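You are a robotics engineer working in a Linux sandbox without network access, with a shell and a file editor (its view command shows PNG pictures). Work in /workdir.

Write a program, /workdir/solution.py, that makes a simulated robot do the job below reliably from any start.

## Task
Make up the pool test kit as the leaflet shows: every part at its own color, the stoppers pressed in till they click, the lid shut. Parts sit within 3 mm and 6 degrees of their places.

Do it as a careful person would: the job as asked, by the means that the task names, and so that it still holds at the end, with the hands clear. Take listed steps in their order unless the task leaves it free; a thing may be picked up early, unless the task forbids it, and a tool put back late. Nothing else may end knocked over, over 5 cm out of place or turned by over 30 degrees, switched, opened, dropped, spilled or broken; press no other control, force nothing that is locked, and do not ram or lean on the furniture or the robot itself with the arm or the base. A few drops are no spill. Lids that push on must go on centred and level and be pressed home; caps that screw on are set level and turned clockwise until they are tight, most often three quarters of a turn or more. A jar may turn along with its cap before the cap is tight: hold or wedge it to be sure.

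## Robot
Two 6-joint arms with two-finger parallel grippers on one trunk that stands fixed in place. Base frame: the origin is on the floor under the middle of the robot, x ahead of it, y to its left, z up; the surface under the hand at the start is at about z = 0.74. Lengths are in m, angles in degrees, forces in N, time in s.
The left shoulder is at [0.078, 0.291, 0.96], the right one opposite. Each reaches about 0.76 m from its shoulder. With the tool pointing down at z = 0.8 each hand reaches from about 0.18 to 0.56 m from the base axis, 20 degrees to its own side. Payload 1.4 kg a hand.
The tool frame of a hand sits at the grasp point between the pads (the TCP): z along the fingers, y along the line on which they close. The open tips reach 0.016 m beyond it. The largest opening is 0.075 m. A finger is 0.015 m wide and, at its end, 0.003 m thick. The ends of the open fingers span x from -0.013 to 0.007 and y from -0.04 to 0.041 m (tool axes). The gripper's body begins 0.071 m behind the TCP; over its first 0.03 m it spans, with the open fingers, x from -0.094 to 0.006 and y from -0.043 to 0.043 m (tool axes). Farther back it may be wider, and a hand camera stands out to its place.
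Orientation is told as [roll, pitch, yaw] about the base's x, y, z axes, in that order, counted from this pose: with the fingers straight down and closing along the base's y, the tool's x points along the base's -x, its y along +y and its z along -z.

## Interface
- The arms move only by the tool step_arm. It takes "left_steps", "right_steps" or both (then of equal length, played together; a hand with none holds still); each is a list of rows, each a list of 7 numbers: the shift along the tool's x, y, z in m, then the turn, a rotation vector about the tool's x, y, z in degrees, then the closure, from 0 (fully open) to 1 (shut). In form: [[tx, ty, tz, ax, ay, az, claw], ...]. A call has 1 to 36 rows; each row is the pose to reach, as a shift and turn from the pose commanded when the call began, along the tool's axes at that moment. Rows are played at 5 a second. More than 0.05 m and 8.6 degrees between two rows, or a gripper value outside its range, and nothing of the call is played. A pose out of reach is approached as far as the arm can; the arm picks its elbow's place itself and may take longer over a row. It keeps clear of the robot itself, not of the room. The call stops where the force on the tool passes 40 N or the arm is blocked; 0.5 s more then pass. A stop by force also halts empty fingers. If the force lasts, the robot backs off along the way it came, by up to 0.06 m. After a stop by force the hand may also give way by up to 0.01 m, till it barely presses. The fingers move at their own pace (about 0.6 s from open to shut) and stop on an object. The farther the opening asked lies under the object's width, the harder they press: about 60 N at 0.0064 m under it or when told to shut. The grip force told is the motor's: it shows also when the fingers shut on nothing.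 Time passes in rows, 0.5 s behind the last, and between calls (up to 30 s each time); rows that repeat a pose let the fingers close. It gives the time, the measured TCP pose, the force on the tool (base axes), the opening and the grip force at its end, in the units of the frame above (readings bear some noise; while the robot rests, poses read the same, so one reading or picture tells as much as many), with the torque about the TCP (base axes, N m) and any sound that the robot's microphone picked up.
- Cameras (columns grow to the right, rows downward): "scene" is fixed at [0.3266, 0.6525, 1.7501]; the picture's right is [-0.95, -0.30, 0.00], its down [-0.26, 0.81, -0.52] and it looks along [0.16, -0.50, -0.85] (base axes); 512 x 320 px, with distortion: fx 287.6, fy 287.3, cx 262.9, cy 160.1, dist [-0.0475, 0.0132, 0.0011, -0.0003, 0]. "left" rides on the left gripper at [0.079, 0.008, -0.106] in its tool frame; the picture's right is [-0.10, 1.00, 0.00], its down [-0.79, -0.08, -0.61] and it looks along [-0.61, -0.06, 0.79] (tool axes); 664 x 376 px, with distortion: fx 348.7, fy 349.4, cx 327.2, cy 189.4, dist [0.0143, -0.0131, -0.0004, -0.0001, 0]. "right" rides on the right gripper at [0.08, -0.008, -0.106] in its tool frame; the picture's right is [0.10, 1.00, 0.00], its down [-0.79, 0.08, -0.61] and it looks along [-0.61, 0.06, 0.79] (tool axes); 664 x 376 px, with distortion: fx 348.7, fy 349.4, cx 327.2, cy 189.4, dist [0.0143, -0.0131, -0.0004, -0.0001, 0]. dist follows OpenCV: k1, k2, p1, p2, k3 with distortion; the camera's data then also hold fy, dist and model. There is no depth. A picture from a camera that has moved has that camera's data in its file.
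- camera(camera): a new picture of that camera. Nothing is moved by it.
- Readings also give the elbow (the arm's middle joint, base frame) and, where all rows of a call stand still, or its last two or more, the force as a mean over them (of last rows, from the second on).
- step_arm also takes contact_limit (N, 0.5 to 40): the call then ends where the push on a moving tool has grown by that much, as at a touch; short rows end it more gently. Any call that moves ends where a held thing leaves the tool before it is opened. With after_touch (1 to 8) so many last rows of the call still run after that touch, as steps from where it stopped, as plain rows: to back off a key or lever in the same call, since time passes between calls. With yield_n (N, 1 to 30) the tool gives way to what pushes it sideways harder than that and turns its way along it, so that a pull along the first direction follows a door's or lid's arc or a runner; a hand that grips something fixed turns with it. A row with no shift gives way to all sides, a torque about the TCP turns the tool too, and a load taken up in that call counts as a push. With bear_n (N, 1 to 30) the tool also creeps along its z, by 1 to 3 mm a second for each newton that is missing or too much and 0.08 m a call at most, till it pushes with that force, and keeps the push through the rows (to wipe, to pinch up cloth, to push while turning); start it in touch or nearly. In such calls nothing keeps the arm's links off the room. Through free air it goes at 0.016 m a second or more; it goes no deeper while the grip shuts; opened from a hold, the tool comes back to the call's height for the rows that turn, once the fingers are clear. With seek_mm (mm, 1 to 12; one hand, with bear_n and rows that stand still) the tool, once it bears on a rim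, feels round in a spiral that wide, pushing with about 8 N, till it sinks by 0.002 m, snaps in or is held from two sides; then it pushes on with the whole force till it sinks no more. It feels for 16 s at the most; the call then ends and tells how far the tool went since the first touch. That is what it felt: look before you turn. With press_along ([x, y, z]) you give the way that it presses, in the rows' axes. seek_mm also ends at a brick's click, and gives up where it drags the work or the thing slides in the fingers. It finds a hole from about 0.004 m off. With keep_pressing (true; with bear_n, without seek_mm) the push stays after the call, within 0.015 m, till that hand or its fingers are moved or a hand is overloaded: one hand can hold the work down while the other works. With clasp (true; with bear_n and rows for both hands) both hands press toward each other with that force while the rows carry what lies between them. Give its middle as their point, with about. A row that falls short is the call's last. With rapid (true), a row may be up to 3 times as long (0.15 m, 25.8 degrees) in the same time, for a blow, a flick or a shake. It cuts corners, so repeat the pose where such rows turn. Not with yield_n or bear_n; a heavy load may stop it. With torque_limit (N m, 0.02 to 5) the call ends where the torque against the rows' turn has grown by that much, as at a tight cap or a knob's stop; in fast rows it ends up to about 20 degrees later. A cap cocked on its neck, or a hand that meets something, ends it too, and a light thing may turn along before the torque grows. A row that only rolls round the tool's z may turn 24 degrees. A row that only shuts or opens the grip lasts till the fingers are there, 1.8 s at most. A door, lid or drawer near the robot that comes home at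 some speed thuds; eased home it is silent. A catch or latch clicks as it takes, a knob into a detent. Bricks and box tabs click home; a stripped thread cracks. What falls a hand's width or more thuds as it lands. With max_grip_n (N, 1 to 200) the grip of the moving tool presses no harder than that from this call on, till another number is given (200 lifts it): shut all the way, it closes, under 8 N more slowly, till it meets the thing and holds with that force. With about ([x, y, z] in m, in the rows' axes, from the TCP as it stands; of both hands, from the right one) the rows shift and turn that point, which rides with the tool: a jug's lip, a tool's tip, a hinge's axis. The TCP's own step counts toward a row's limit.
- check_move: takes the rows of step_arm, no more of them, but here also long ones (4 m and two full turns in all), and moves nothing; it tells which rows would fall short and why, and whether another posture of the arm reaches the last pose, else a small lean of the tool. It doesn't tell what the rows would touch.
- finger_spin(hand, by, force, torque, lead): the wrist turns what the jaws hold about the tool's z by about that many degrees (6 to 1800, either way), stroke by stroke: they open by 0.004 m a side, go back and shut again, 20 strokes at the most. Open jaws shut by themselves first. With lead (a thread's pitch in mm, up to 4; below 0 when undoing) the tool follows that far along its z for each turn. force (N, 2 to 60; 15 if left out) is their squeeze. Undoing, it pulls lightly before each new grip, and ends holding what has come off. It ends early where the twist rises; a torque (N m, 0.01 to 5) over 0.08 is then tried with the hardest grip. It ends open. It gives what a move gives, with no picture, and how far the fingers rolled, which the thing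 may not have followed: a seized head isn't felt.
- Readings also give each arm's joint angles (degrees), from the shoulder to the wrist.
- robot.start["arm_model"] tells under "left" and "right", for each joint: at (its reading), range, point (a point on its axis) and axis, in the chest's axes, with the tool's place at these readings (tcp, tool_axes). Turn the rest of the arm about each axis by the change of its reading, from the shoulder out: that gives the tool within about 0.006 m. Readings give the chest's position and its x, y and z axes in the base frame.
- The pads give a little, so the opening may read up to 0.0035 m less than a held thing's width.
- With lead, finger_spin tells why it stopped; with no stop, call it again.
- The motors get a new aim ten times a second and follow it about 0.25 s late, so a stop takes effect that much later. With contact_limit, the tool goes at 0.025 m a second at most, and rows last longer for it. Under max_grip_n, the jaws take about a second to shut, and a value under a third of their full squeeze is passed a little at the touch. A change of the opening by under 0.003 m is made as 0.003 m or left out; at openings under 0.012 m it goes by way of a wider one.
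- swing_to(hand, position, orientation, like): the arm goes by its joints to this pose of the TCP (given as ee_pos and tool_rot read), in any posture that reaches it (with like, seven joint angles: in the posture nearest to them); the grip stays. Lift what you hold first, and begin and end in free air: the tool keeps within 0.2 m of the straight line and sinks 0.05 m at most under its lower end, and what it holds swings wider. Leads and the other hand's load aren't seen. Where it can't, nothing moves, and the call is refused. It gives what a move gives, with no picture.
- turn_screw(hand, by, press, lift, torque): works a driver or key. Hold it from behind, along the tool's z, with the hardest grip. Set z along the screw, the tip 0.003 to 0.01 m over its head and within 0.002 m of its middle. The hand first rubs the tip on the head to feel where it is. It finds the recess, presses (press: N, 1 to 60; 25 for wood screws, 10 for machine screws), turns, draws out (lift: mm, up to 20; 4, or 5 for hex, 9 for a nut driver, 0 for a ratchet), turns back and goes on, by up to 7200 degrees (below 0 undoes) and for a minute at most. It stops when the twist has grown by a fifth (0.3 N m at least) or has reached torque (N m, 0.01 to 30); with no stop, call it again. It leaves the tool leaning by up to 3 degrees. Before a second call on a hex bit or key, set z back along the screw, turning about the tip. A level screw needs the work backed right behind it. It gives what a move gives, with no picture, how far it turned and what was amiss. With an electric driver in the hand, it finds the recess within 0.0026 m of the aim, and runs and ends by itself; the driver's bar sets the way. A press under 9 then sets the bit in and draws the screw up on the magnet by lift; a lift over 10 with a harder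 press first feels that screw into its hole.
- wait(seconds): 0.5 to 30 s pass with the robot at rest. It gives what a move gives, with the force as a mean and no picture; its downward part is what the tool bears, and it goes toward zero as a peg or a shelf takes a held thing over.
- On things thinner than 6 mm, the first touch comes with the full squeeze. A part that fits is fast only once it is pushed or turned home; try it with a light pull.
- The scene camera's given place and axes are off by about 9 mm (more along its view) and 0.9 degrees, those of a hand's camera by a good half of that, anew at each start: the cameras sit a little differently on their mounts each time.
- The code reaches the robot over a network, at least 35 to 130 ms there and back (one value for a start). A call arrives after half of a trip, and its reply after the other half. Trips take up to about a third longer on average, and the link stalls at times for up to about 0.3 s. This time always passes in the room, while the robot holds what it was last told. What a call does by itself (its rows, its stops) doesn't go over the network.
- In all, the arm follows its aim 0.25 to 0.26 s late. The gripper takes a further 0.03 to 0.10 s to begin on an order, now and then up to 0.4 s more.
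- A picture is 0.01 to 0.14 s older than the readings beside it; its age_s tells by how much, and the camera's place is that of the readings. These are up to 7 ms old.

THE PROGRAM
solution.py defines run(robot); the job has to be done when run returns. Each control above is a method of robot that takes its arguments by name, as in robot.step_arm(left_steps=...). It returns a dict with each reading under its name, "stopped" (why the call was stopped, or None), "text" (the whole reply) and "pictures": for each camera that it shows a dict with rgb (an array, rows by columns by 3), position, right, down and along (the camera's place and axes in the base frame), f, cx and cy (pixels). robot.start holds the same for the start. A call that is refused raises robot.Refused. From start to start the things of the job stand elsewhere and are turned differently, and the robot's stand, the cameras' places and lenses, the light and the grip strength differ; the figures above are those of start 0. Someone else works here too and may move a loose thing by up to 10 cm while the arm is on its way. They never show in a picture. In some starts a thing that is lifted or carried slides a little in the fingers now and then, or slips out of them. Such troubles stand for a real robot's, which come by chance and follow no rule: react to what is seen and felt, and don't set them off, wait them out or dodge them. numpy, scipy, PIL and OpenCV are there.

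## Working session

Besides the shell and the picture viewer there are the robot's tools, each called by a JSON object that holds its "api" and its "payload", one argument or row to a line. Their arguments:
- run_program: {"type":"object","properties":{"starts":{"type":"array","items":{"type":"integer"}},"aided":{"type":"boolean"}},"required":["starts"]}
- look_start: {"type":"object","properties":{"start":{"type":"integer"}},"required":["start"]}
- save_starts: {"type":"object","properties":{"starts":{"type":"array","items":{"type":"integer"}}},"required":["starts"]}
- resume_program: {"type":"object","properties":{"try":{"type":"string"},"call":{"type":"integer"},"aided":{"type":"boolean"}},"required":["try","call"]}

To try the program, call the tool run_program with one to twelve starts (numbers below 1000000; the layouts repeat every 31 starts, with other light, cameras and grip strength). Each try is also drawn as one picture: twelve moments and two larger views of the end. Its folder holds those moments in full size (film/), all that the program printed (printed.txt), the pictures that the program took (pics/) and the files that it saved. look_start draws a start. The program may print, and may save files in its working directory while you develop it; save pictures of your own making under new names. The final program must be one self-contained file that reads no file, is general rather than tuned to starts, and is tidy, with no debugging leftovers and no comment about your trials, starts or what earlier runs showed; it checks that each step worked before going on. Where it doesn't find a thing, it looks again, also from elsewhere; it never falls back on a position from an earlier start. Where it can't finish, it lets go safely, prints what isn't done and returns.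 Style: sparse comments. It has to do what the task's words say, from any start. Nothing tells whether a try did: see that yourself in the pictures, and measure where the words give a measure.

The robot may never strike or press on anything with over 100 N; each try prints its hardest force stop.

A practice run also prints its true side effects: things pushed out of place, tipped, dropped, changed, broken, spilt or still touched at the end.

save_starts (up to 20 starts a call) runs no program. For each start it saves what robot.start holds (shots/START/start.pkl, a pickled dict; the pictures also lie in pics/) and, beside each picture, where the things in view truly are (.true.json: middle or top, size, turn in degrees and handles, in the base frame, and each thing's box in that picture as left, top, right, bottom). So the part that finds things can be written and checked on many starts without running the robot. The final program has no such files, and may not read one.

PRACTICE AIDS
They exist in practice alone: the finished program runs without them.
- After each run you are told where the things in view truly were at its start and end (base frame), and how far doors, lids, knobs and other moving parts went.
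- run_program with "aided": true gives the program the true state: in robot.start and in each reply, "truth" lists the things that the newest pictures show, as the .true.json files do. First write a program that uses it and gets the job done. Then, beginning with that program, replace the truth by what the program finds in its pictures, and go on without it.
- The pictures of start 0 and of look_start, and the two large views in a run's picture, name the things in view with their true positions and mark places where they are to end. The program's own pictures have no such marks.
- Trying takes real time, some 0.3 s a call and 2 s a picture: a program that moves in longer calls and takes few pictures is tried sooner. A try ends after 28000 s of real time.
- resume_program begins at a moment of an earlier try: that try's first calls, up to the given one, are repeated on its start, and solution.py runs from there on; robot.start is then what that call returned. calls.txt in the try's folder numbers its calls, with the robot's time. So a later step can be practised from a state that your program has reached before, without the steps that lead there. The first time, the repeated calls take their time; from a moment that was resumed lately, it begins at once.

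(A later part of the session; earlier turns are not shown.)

```bash
cd /workdir && wc -l src/*.py dev/*.py && cat build.sh dev/short.py dev/none.py
```

```text
   260 src/a_base.py
   181 src/b_vision.py
   136 src/c_case.py
   424 src/d_parts.py
    84 src/e_space.py
   202 src/f_arm.py
   160 src/g_survey.py
   151 src/h_plan.py
   224 src/i_job.py
   160 src/j_sight.py
   347 src/k_job.py
    19 src/l_run.py
     9 dev/collect.py
     1 dev/none.py
     1 dev/short.py
    67 dev/util.py
    14 dev/x1.py
     6 dev/x2.py
    25 dev/x3.py
    23 dev/x4.py
    26 dev/x5.py
  2520 total
#!/bin/bash
cd /workdir; cat src/*.py ${1:+dev/util.py} $@ > solution.py; python3 -c "import solution" 
SKIP=('yellow','black','orange','red','blue','green','pink')
SKIP=()
```

```bash
cd /workdir && cat src/k_job.py
```

```text
# ---------------------------------------------------------------- the job

# Where to dab a part down, in mm along and across the fingers' plane, until it finds its way in.
DABS = [(0, 0), (0, 0), (-1.5, 0), (1.5, 0), (0, 1.3), (0, -1.3), (-3, 0), (3, 0)]


def centred(part, grip, held):
    """The part's pose in the tool once the fingers have shut on it."""
    return step(six_of(unspun(part, held, inv(grip.tool)) @ grip.tool) * [1, 0, 1, 0, 1, 0]) @ inv(grip.tool)


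def shifted(tool, shifts):
    return [shift(*offset) @ tool for offset in shifts]


def clicked(arm):
    return 'snap' in arm.sounds or 'click' in arm.sounds


class Job(Gauge):
    def __init__(self, robot):
        super().__init__(robot)
        self.grips = {part: grips_for(part, part.holds) for part in self.parts.values()}
        self.width, self.lid_holder, self.lid_way = None, None, []

    def find_case_again(self):
        arm = self.carrier or self.arms[0]
        self.back_off(arm)
        self.park(self.other(arm))
        joints, _ = self.views(arm, apply(self.case, PLATE * UP), 0.3, 0.45)
        for goal in [arm.joints, *joints[:6]]:
            self.move(arm, goal)
            fit = find_case(self.look(arm))
            if fit:
                self.set_case(fit.pose)
                return
        raise Stuck('the case was not found again')

    def back_off(self, arm):
        """Leaves by the way that the hand came."""
        way, arm.way_out = [tool for tool in arm.way_out if tool[2, 3] > arm.tool()[2, 3] + 0.004], []
        if way:
            arm.glide(way)

    def still_held(self):
        return self.carrier.gap > 0.0015 and -0.0055 < self.carrier.gap - self.width < 0.004

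    def check_held(self):
        if not self.still_held():
            raise Trouble('the part is not in the fingers')

    # ---- taking

    def fetch(self, part):
        grips = self.grips[part]
        options = self.pick_reaches(part, grips)
        choice, _, _ = self.first_hop(part, grips, costs_of(options))
        arm, grip, reach = self.arms[choice // len(grips)], grips[choice % len(grips)], options[choice]
        debug(part.name, arm.name, 'tilt', np.degrees(np.arccos(-grip.tool[2, 2])), grip.width, 'lid', reach.lid_lowered, 'open', reach.opening)
        if reach.lid_lowered:
            self.park(arm)
            self.lower_lid(self.other(arm), LID_ANGLES[:LOWERED_STEPS])
        else:
            self.park(self.other(arm))
        arm.claw = 1 - reach.opening / WIDEST
        self.move(arm, arm.joints_for(shift(*reach.empty[-1]) @ reach.tool))
        tool = self.reach_for(arm, part, reach)
        self.held = centred(part, grip, inv(arm.tool()) @ tool @ inv(grip.tool))
        self.gripped = self.held, spread_at(FRESH_GRIP, self.held)
        arm.set_gap(0, max_grip_n=part.squeeze)
        debug(' gap', arm.gap * 1e3, arm.grip, arm.force)
        self.carrier, self.width = arm, grip.width
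        if not self.still_held():
            self.carrier = None
            arm.shunned.append(tool)
            arm.set_gap(reach.opening)
            raise Trouble('the fingers missed it')
        self.rack.members.pop(part, None)
        body, part.sunk = part.spheres(), False
        arm.load = np.c_[apply(self.held, body[:, :3]), body[:, 3]]
        arm.way_out = shifted(tool, reach.laden)
        self.back_off(arm)

    def reach_for(self, arm, part, reach):
        """Brings the open fingers round the part by sight; gives the tool's pose for the grip."""
        screens = self.things(part, part.host) + wall_solids(self.case) + self.screens() + self.socket(part) * part.sunk
        sure, part.sought = part.sought or part.sunk, False
        seen, fit = self.sight(arm.look(), part, part.pose, screens)
        if fit.share + part.faint < 0.45 or fit.hits < 10:
            if not sure:
                part.lost = True
                raise Trouble('it was not where it had been')
            seen = part.pose
        change = six_of(inv(part.pose) @ seen)
        if np.linalg.norm(change[:3]) > 0.012 or np.linalg.norm(change[3:]) > rad(12):
            self.note(part, seen)
            raise Trouble('it had moved')
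        tool = seen @ inv(part.pose) @ reach.tool
        part.lost, arm.way_out = True, shifted(tool, reach.empty)
        arm.glide(arm.way_out[-2::-1])
        arm.settle(tool, 0.002)
        seen, fit = self.sight(arm.look(), part, seen, screens)
        if fit.share < 0.15 and fit.tried > 12 and not sure:
            raise Trouble('it was not between the fingers')
        if fit.share > 0.55 and fit.hits > 12:
            tool = seen @ inv(part.pose) @ reach.tool
            arm.settle(tool, 0.0025)
        return tool

    # ---- placing

    def let_go(self, part, reach):
        arm = self.carrier
        arm.ease()
        part.pose, part.lost = arm.tool() @ self.held, False
        self.carrier, arm.load = None, np.zeros((0, 4))
        arm.way_out = shifted(arm.tool(), reach.empty)
        arm.set_gap(reach.opening)
        self.back_off(arm)

    def deliver(self, part, watched):
        arm = self.carrier
        picture = arm.look()
        self.check_held()
        watched |= self.measure_held(picture, part)
        if self.lid_holder:
            tool = arm.tool()
            self.move(arm, tucked(arm, rad(25) * arm.side, 0.34, max(tool[2, 3], 0.92), lean_of(tool * -1)))
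            self.raise_lid()
        grips = [Grip(inv(self.held), self.width), *self.grips[part]]
        entry = np.full(len(self.arms) * len(grips), np.inf)
        entry[self.arms.index(arm) * len(grips)] = 0
        _, reach, at_seat = self.first_hop(part, grips, entry)
        self.park(self.other(arm))
        way = shifted(reach.tool, reach.laden)
        self.move(arm, arm.joints_for(way[-1]))
        arm.way_out = way
        if at_seat:
            self.insert(arm, part, reach, watched)
        else:
            self.set_down(arm, part, reach)

    def set_down(self, arm, part, reach):
        goal = reach.tool @ self.held
        arm.glide(arm.way_out[-2:0:-1] + [shift(z=0.012) @ reach.tool])
        self.measure_held(arm.look(), part)
        self.check_held()
        arm.glide([shift(z=z) @ goal @ inv(self.held) for z in (0.004, -0.007)], 0.005, touching=True)
        debug(' set', arm.miss(goal @ inv(self.held)) * 1e3)
        self.let_go(part, reach)
        part.pose = shift(*(part.pose - goal)[:2, 3]) @ goal

    def line_up(self, arm, part, goal, height):
        """Brings the held part over its place by sight; gives the tool's pose for `goal`, a pose in the seat."""
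        picture = arm.look()
        self.check_held()
        self.measure_held(picture, part)
        if not self.sight_case(picture, part.solids(picture.tool @ self.held) + self.things(part)):
            self.find_case_again()
            raise Trouble('the case was not where it had been')
        if self.watcher:
            self.measure_from_side(part)
            self.measure_held(picture, part)
        tool = self.sight_seat(picture, part, picture.tool @ self.held) @ goal @ inv(self.held)
        debug(' rel', six_of(inv(tool @ self.held) @ picture.tool @ self.held) * 1e3)
        arm.glide([shift(z=height) @ tool])
        arm.settle(shift(z=height) @ tool, 0.0012, self.held[:3, 3], 2)
        return tool

    def dab(self, arm, tool, rim):
        """Sets the part down lightly at and round its mouth; gives the tool's pose with which it went in, or None."""
        across = unit(tool[:3, 1] * [1, 1, 0])
        heights, lag = rim + np.array([4, 1, -2, -5, -8, -8]) * MM, np.zeros(3)
        for k, (a, b) in enumerate(DABS):
            offset = (a * np.cross(UP, across) + b * across) * MM
            aim = shift(*offset + lag) @ tool
            arm.play(arm.joints_for(np.array([shift(z=z) @ aim for z in np.r_[heights[[0, 0] if k else []], heights]])), True)
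            landed = -arm.miss(tool, self.held[:3, 3])
            debug(' dab', (a, b), (landed - rim * UP) * 1e3, arm.force)
            self.check_held()
            if landed[2] < rim - 0.0035:
                return aim
            lag += 0.4 * (offset - landed) * [1, 1, 0]
        return None

    def press_till_click(self, arm, tool):
        """Pushes ever harder, but not on a stopper that rides on its rim."""
        for depth in np.arange(0.02, 0.12, 0.008):
            if clicked(arm) or arm.force[2] > 28 or arm.force[2] > 11 and arm.miss(tool)[2] < -0.003:
                break
            arm.send(in_steps([arm.aim, forward(arm.side, arm.joints_for(shift(z=-depth) @ tool))[0]], 0.008))
            debug(' press', depth, arm.miss(tool) * 1e3, arm.force, arm.sounds)

    def insert(self, arm, part, reach, watched):
        goal, rim = inv(self.seat_of(part)) @ reach.tool @ self.held, part.depth - reach.drop
        arm.glide([tool for tool in arm.way_out[-2::-1] if tool[2, 3] > reach.tool[2, 3] + rim + 0.02]
                  + [shift(z=rim + 0.02) @ reach.tool])
        arm.sounds = ''
        for attempt in range(3):
            if (watched or attempt) and not self.watcher:
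                self.post_watcher(arm, part, shifted(reach.tool, [(0, 0, 0), reach.laden[-1], reach.empty[-1]]))
            self.line_up(arm, part, goal, rim + 0.007)
            tool = self.dab(arm, self.line_up(arm, part, goal, rim + 0.004), rim)
            if tool is not None:
                arm.glide([shift(z=-0.007 * (not reach.drop)) @ tool], 0.006, touching=True)
                debug(' down', arm.miss(tool) * 1e3, arm.force)
                if part.clicks:
                    self.press_till_click(arm, tool)
                if clicked(arm) or arm.miss(tool)[2] > (-0.002 if part.clicks else -0.005):
                    break
            arm.ease()
            arm.glide([shift(z=reach.tool[2, 3] + rim + 0.02 - arm.tool()[2, 3]) @ arm.tool()])
        else:
            arm.shunned.append(reach.tool)
            raise Trouble('it did not go in')
        self.check_held()
        self.let_go(part, reach)
        part.pose, part.sunk = self.seat_of(part), True
        self.check_seated(arm, part)

    def check_seated(self, arm, part):
        for pressed in (False, True):
            offset = np.eye(4) if part.clicks and clicked(arm) else self.seating(arm, part)
            if offset is None:
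                part.lost = True
                raise Trouble('it is not seen in its place')
            if lean_of(offset) > rad(12 if part.clicks else 4.5) or offset[2, 3] > 0.8 * part.depth + 0.002:
                part.pose = self.seat_of(part) @ offset
                raise Trouble('it sits askew')
            if pressed or (clicked(arm) if part.clicks else offset[2, 3] < 0.004):
                break
            arm = self.press_home(part, offset[2, 3])
        if part.clicks and not clicked(arm):
            part.pose = self.seat_of(part) @ offset
            raise Trouble('it did not click')
        part.placed = True

    def press_home(self, part, height):
        """Presses with the shut fingertips on the top of a part that stands this much too high."""
        grips = grips_for(part, [(yaw, (0, 0, part.height + 0.0095), 0.0, 0) for yaw in ((0,) if part.round else (0, 90, 180, 270))])
        options = [(grip.cost + reach.cost, arm, reach) for arm in self.arms for grip, reach in zip(grips, reaches(
            arm, part, part.pose, grips, self.surroundings(arm, part), self.socket(part), part.depth, False))]
        cost, arm, reach = min(options, key=lambda option: option[0])
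        if not np.isfinite(cost):
            raise Trouble('it cannot be pressed home')
        self.watcher = None
        self.park(self.other(arm))
        arm.claw = 1.0
        self.move(arm, arm.joints_for(shift(*reach.empty[-1]) @ reach.tool))
        self.sight_case(arm.look(), self.things())
        tool = arm.case_seen[0] @ inv(self.case) @ reach.tool
        over = shift(z=height + 0.008) @ tool
        arm.way_out, arm.sounds = shifted(over, reach.empty), ''
        arm.glide([arm.way_out[-2], over])
        arm.settle(over, 0.0015)
        arm.glide([shift(z=-0.015) @ tool], 0.006, touching=True)
        if part.clicks:
            self.press_till_click(arm, shift(z=0.002) @ tool)
        arm.ease()
        self.back_off(arm)
        return arm

    def recover(self, part):
        """Brings the hands clear after a step has failed, and notes what has become of the part."""
        arm = self.carrier
        if arm:
            arm.read(arm.robot.wait(seconds=1))
            if not self.still_held():
                part.pose = standing(*apply(arm.tool() @ self.held, part.height / 2 * UP)[:2])
                self.carrier, arm.load = None, np.zeros((0, 4))
        for arm in self.arms:
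            self.back_off(arm)
        if self.lid_holder and not self.carrier:
            self.park(self.other(self.lid_holder))
            self.raise_lid()

    def install(self, part):
        for arm in self.arms:
            arm.shunned = []
        failures = 0
        for _ in range(16):
            self.watcher = None
            try:
                if self.carrier:
                    self.deliver(part, part.snug or failures > 1)
                elif part.lost:
                    self.find_again(part)
                else:
                    self.fetch(part)
            except Trouble as trouble:
                print(f'{part.name}: {trouble}; trying again.')
                failures += 1
                self.recover(part)
            if part.placed:
                return
        raise Stuck(f'the {part.name} could not be put in its place')

    # ---- the lid

    def lower_lid(self, arm, angles):
        """Pinches the tab and leads the lid through these angles, as far as the arm can."""
        path, _ = self.way_for_lid(arm, angles)
        arm.claw = 0.0
        way = [path[0] @ shift(z=-back) for back in (0, 0.03, 0.07)]
        self.move(arm, arm.joints_for(way[-1]))
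        arm.way_out = way
        arm.glide(way[-2::-1])
        arm.settle(path[0], 0.002)
        arm.set_gap(0, max_grip_n=15)
        debug(' tab', arm.gap, len(path))
        if abs(arm.gap - TAB_WIDTH) > 0.006:
            arm.set_gap(WIDEST)
            raise Trouble('the fingers missed the tab')
        self.lid_holder, self.lid_way, self.lid, arm.way_out = arm, path, angles[len(path) - 1], []
        arm.glide(path[1:], 0.012, touching=True)
        debug(' led', arm.gap, arm.miss(path[-1]) * 1e3, arm.force, extras(arm.reply))

    def release_lid(self):
        arm, self.lid_holder = self.lid_holder, None
        arm.ease()
        arm.set_gap(0.066)
        away = arm.tool() @ shift(z=-0.02)
        arm.glide([away, shift(z=max(0.03, TABLE + 0.15 - away[2, 3])) @ away], 0.008)
        debug(' released', arm.sounds)

    def raise_lid(self):
        arm = self.lid_holder
        arm.glide(self.lid_way[-2::-1], 0.012, touching=True)
        debug(' raised', arm.gap, arm.miss(self.lid_way[0]) * 1e3, arm.force, extras(arm.reply))
        self.lid = LID_OPEN
        self.release_lid()
        self.park(arm)

    def shut_lid(self):
        ways = [(*self.way_for_lid(arm, LID_ANGLES), arm) for arm in self.arms]
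        _, _, arm = min(ways, key=lambda way: way[1] - len(way[0]))
        self.park(self.other(arm))
        arm.sounds = ''
        self.lower_lid(arm, LID_ANGLES)
        if self.lid < 0.01:
            arm.glide([shift(z=-0.006) @ self.lid_way[-1]], 0.004, touching=True)
        self.release_lid()
        self.lid = 0.0
        draw('lid', arm.look(), [])
        self.park(arm)
```

```bash
cd /workdir && cat src/j_sight.py src/l_run.py dev/util.py
```

```text
# ---------------------------------------------------------------- measuring at close range

# How well a part's pose in the tool is known: as gripped, and once it may have slid.
FRESH_GRIP, LOOSE_GRIP = sigmas((1.5, 0.7, 1.5), (0.7, 1, 1)), sigmas((3, 1, 3), (1.5, 5, 1.5))
PICTURE_ERROR = covariance(sigmas(0.3, 0.15))


def unspun(part, frame, like):
    """A round part's turn about its axis means nothing, so it is kept as it was."""
    return frame @ standing(0, 0, -yaw_of(inv(like) @ frame) * part.round, 0)


class Gauge(Planner):
    """Measures parts on the table, in the fingers and in their seats.

    A hand's own camera hardly sees how a part swings between its fingers, so the other hand may watch from the side.
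    """

    def __init__(self, robot):
        super().__init__(robot)
        self.carrier = self.watcher = self.held = self.gripped = None

    def sight(self, picture, part, prior, solids):
        """Fits a part that rests near `prior`."""
        lean = 2.3 if part in self.rack.members or part.sunk else 0.3
        middle = shift(*apply(prior, part.height / 2 * UP * (lean_of(prior) > 0.5)))
        fit = fit_part(picture, part, prior, spread_at(sigmas((6, 6, 1.5), (lean, lean, 6)), inv(middle) @ prior), solids)
        draw('see', picture, [fit])
        debug(' seen', fit.share, fit.hits, six_of(inv(prior) @ fit.pose) * 1e3)
        return unspun(part, fit.pose, prior), fit

    def fit_slid(self, picture, part, tool, solids, hidden):
        """The best fit among the ways in which the part may have slid in the fingers of `tool`."""
        starts = [shift(*-slid * tool[2, :3]) @ pose(turn([0, swing, 0])) @ self.held
                  for slid in (0, 0.007, 0.014) for swing in rad([0, 12, -12, 25, -25])]
        fits = [fit_part(picture, part, tool @ held, spread_at(LOOSE_GRIP, held), solids, WIDE_AND_NARROW[:1], hidden)
                for held in starts]
        return max(fits, key=lambda fit: fit.hits * fit.share)

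    def measure_held(self, picture, part):
        """Corrects the part's pose in the fingers; tells whether it has slid."""
        held, doubt = self.gripped
        hidden, solids = np.zeros_like(picture.hand), self.socket(part)
        fit = fit_part(picture, part, picture.tool @ held, doubt + PICTURE_ERROR, solids, hidden=hidden)
        debug(' held', fit.share, fit.hits, fit.swell, six_of(inv(picture.tool @ held) @ fit.pose) * 1e3, true_of(part))
        slid = False
        if fit.share < 0.55 and fit.tried > 10:
            other = self.fit_slid(picture, part, picture.tool, solids, hidden)
            if other.share > max(0.45, 1.3 * fit.share + 0.08) and other.hits > fit.hits:
                debug(' slid', other.share, other.hits, six_of(inv(picture.tool @ held) @ other.pose) * 1e3)
                fit, slid = other, True
                held = unspun(part, inv(picture.tool) @ fit.pose, held)
                self.gripped = held, spread_at(LOOSE_GRIP, held)
        self.held = unspun(part, inv(picture.tool) @ fit.pose, held) if fit.share > 0.25 else held
        draw('held', picture, [fit])
        return slid

    def sight_case(self, picture, solids):
        """Notes where the rings put the case for this arm as it stands; tells whether they were found."""
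        arm = picture.arm
        prior, doubt = arm.case_seen = arm.case_seen or (self.case, covariance(sigmas(4, 0.6)))
        rings = fit_case(picture, prior, doubt + play_covariance(picture, prior), solids, WIDE_AND_NARROW)
        debug(' case', arm.name, rings.share, rings.hits, six_of(inv(self.case) @ rings.pose) * 1e3)
        draw('case', picture, [rings])
        if rings.hits > 15 and rings.share > 0.55:
            arm.case_seen = rings.pose, rings.covariance
            change = six_of(inv(self.case) @ rings.pose)
            if rings.hits > 60 and (np.linalg.norm(change[:2]) > 0.005 or abs(change[5]) > rad(1.2)):
                self.set_case(rings.pose)
        return rings.share > 0.4 or rings.tried < 40

    def sight_seat(self, picture, part, frame):
        """The part's seat as this picture shows it, while the part is at `frame`."""
        base = picture.arm.case_seen[0]
        if part.host:
            base = base @ part.host.seat
            host = fit_part(picture, part.host, base, sigmas((0.7, 0.7, 0.3), (0.25, 0.25, 0.4)),
                            part.solids(frame) + self.things(part, part.host) + case_solids(self.case))
            debug(' host', host.share, host.hits, six_of(inv(base) @ host.pose) * 1e3)
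            draw('host', picture, [host])
            if host.share > 0.4:
                base = unspun(part.host, host.pose, base)
        return base @ part.seat

    def post_watcher(self, arm, part, tools):
        """Brings the other camera to where it sees across the fingers, which will take these poses."""
        other = self.other(arm)
        points = apply(self.seat_of(part), np.outer(part.depth + np.array([0.006, part.height / 2, part.height]), UP))
        swept = [piece for joints in arm.joints_for(np.array(tools)) for piece in arm_solids(arm, joints)]
        joints, cameras = self.views(other, points[1], 0.15, 0.36, 3000, swept)
        rays = cameras[:, :3, 3] - points[1]
        shown = unhidden(cameras[:, None, :3, 3], points, self.opaque(part)).mean(1)
        merit = abs(unit(rays) @ tools[0][:3, 1]) * shown ** 2 * np.minimum(0.22 / np.linalg.norm(rays, axis=1), 1)
        for k in np.argsort(0.04 * travel(other.joints, joints) - merit)[:3]:
            try:
                other.claw = 1.0
                self.move(other, joints[k])
            except Trouble:
                continue
            debug(' watcher', merit[k], shown[k], rays[k])
            self.watcher = other
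            return

    def watch(self, part, frame):
        """The watcher's picture, without what the other hand hides."""
        picture, arm = self.watcher.look(), self.other(self.watcher)
        picture.paint(picture.hand, hand_pieces(arm.gap), arm.tool(), 4)
        self.sight_case(picture, part.solids(frame) + self.things(part))
        return picture

    def measure_from_side(self, part):
        arm = self.carrier
        picture = self.watch(part, arm.tool() @ self.held)
        (own_case, own_doubt), (case, doubt) = arm.case_seen, self.watcher.case_seen
        tool = case @ inv(own_case) @ arm.tool()
        prior, solids = tool @ self.held, self.opaque(part)
        in_hand, own_doubt = spread_at(LOOSE_GRIP, self.held), spread_at(own_doubt, inv(case) @ prior)
        doubt = own_doubt + spread_at(doubt, inv(case) @ prior) + PICTURE_ERROR
        fit = fit_part(picture, part, prior, in_hand + doubt, solids)
        if fit.share < 0.55:
            fit = max(fit, self.fit_slid(picture, part, tool, solids, None), key=lambda fit: fit.hits * fit.share)
        seen = six_of(inv(prior) @ unspun(part, fit.pose, prior))
        debug(' side', fit.share, fit.hits, fit.swell, seen * 1e3)
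        draw('side', picture, [fit])
        if fit.share > 0.45 and fit.hits > 8:
            gain = inv(in_hand + doubt + inv(fit.information))
            frame = arm.tool() @ self.held
            arm.case_seen = frame @ step(-own_doubt @ gain @ seen) @ inv(frame) @ own_case, arm.case_seen[1]
            self.gripped = self.held @ step(in_hand @ gain @ seen), in_hand - in_hand @ gain @ in_hand

    def seating(self, arm, part):
        """The part's pose in its seat's frame, or None if it is not seen there."""
        pictures = [self.watch(part, part.pose)] if self.watcher else []
        pictures.append(arm.look())
        self.sight_case(pictures[-1], self.things())
        seats = [self.sight_seat(picture, part, part.pose) for picture in pictures]
        solids = self.opaque(part) + self.socket(part)

        def fit_from(offset):
            doubt, fits = covariance(sigmas((1.2, 1.2, 4), (3, 3, 3) if part.snug else 1)), []
            for picture, seat in zip(pictures, seats):
                fits.append(fit_part(picture, part, seat @ offset, doubt, solids))
                if fits[-1].share > 0.3:
                    offset, doubt = inv(seat) @ fits[-1].pose, fits[-1].covariance + 2 * PICTURE_ERROR
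            return (sum(fit.hits for fit in fits) + 3) / (sum(fit.tried for fit in fits) + 5), offset, fits

        share, offset, fits = fit_from(np.eye(4))
        if share < 0.55:
            lean, rise = (0.4, 0.004) if part.clicks else (0.1, 0.0)
            starts = [shift(z=z) for z in (0.007, 0.014, part.depth)] + [
                step([0, 0, rise, lean * np.cos(a), lean * np.sin(a), 0]) for a in rad(np.arange(0, 360, 60)) if part.snug]
            best = max(map(fit_from, starts), key=lambda result: result[0])
            if best[0] > share + 0.15:
                share, offset, fits = best
        for picture, fit in zip(pictures, fits):
            draw('done' + picture.arm.name, picture, [fit])
        debug(' done', share, [(fit.hits, fit.tried) for fit in fits], six_of(offset) * 1e3, true_of(part))
        return unspun(part, offset, np.eye(4)) if share > 0.3 else None


def run(robot):
    robot = Spy(robot)
    job = Job(robot)
    try:
        job.first_look()
        job.calibrate()
        job.find_parts()
        job.mark_work_area()
        for part in job.parts.values():
            SPY.mark(job)
            if part.name not in SKIP:
                job.install(part)
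        job.shut_lid()
    except (Stuck, Trouble) as problem:
        print(f'Stopped: {problem}.')
    finally:
        finish(robot, job)


import pickle, time, sys, types, traceback, os
np.set_printoptions(precision=2, suppress=True, linewidth=190)
SPY=None
def debug(*a):
    t=' '.join(str(np.round(x,3) if isinstance(x,(float,np.floating)) else x) for x in a)
    if SPY: open('debug.txt','a').write(f'[{SPY.n} {time.process_time():.0f}s] {t}\n')
    else: sys.stdout.write(t+'\n')
def print(*a,_p=print,**k):
    _p(*a,**k)
    if SPY: debug('!!',*a)
def extras(r): return {k:v for k,v in r.items() if not k.startswith(('left_','right_','chest')) and 'allow' not in k and k not in('text','pictures','truth','time_s') and v is not None}
def draw(tag,p,fits):
    if SPY is None: return
    im=cv2.resize(np.ascontiguousarray(p.rgb[...,::-1]),None,fx=2,fy=2,interpolation=cv2.INTER_CUBIC)
    for f in fits:
        if f is None: continue
        for u,m in zip(p.project(apply(f.pose,f.edges[:,0])),f.miss): cv2.circle(im,tuple((2*u+.5).round().astype(int)),1,(0,255,0) if abs(m)<.9 else (255,0,255),-1)
    cv2.imwrite(f'd{SPY.n:04d}_{tag}.jpg',im[::-1,::-1],[cv2.IMWRITE_JPEG_QUALITY,80])
class Spy:
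    def __init__(s,robot,n=0):
        global SPY; SPY=s
        s.r=robot; s.start=robot.start; s.Refused=robot.Refused; s.log=[]; s.last=robot.start; s.n=n; s.truth={}; s.marks={}; s.moves=[]
    def __getattr__(s,k):
        def call(**kw):
            s.n+=1; r=getattr(s.r,k)(**kw)
            for t in r.get('truth') or []: s.truth[t['name']]=t
            if k=='camera':
                d=dict(r['pictures'][kw['camera']]); d['rgb']=cv2.imencode('.png',np.asarray(d['rgb']))[1]
                s.log.append(dict(h=kw['camera'],n=s.n,r={a:b for a,b in s.last.items() if a not in('pictures','text')},pic=d,truth=r.get('truth')))
            elif 'left_ee_pos' in r: s.last=r; s.moves.append((s.n,k,kw,{a:b for a,b in r.items() if a not in('pictures','text','truth')}))
            return r
        return call
    def mark(s,j):
        s.marks[s.n]=pickle.dumps(state_of(j))
    def save(s,**kw):
        pickle.dump(dict(log=s.log,start=dict(s.start),truth=s.truth,marks=s.marks,moves=s.moves,**kw),open('log.pkl','wb'))
def plain(o): return {k:v for k,v in vars(o).items() if isinstance(v,(np.ndarray,float,int,bool,type(None)))}
PART_STATE=('pose','placed','lost','sought','sunk')
def state_of(j):
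    return dict(job=plain(j),arms=[plain(a) for a in j.arms],parts={p.name:{k:getattr(p,k) for k in PART_STATE} for p in(*j.parts.values(),j.rack)},members=[p.name for p in j.rack.members])
def restore(j,st):
    vars(j).update(st['job'])
    for a,d in zip(j.arms,st['arms']): vars(a).update(d)
    for p in(*j.parts.values(),j.rack): vars(p).update(st['parts'][p.name])
    j.rack.members={p:v for p,v in j.rack.members.items() if p.name in st['members']}
def resumed(robot,run,n):
    L=pickle.load(open(f'/workdir/runs/{run}/log.pkl','rb'))
    spy=Spy(robot,n);j=Job(types.SimpleNamespace(start=L['start']))
    if n in L.get('marks',{}): restore(j,pickle.loads(L['marks'][n]))
    else:
        for a,e in zip(j.arms,L['errors']): a.base,a.sag,a.zeros,a.lens=e[:4];a.claw=1
        j.case=L['case']
        for e in L['log']:
            a=j.arms[e['h']=='right'];a.read(e['r']);d=dict(e['pic']);d['rgb']=cv2.imdecode(d['rgb'],1);j.pictures.append(Picture(d,a))
        j.balance_colours();j.find_parts()
    for a in j.arms:
        a.robot=spy;a.read(robot.start)
        if n not in L.get('marks',{}): a.aim=a.reading()
    spy.start=L['start'];spy.mark(j)
    return spy,j
def finish(spy,j): spy.mark(j);spy.save(case=j.case,errors=[(a.base,a.sag,a.zeros,a.lens) for a in j.arms])
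VERBOSE=False
def true_of(part):
    for t in [t for e in SPY.log[:-3:-1] for t in e['truth'] or []]:
        n=t['name'].replace(' reagent bottle','').replace('large ','').replace(' color slide',' slide').replace('twin comparator ','').replace('sample ','')
        if n==part.name: return f"true {t['centre']} tilt {t.get('tilt')} z {t.get('foot_top_z')}"
    return ''
```

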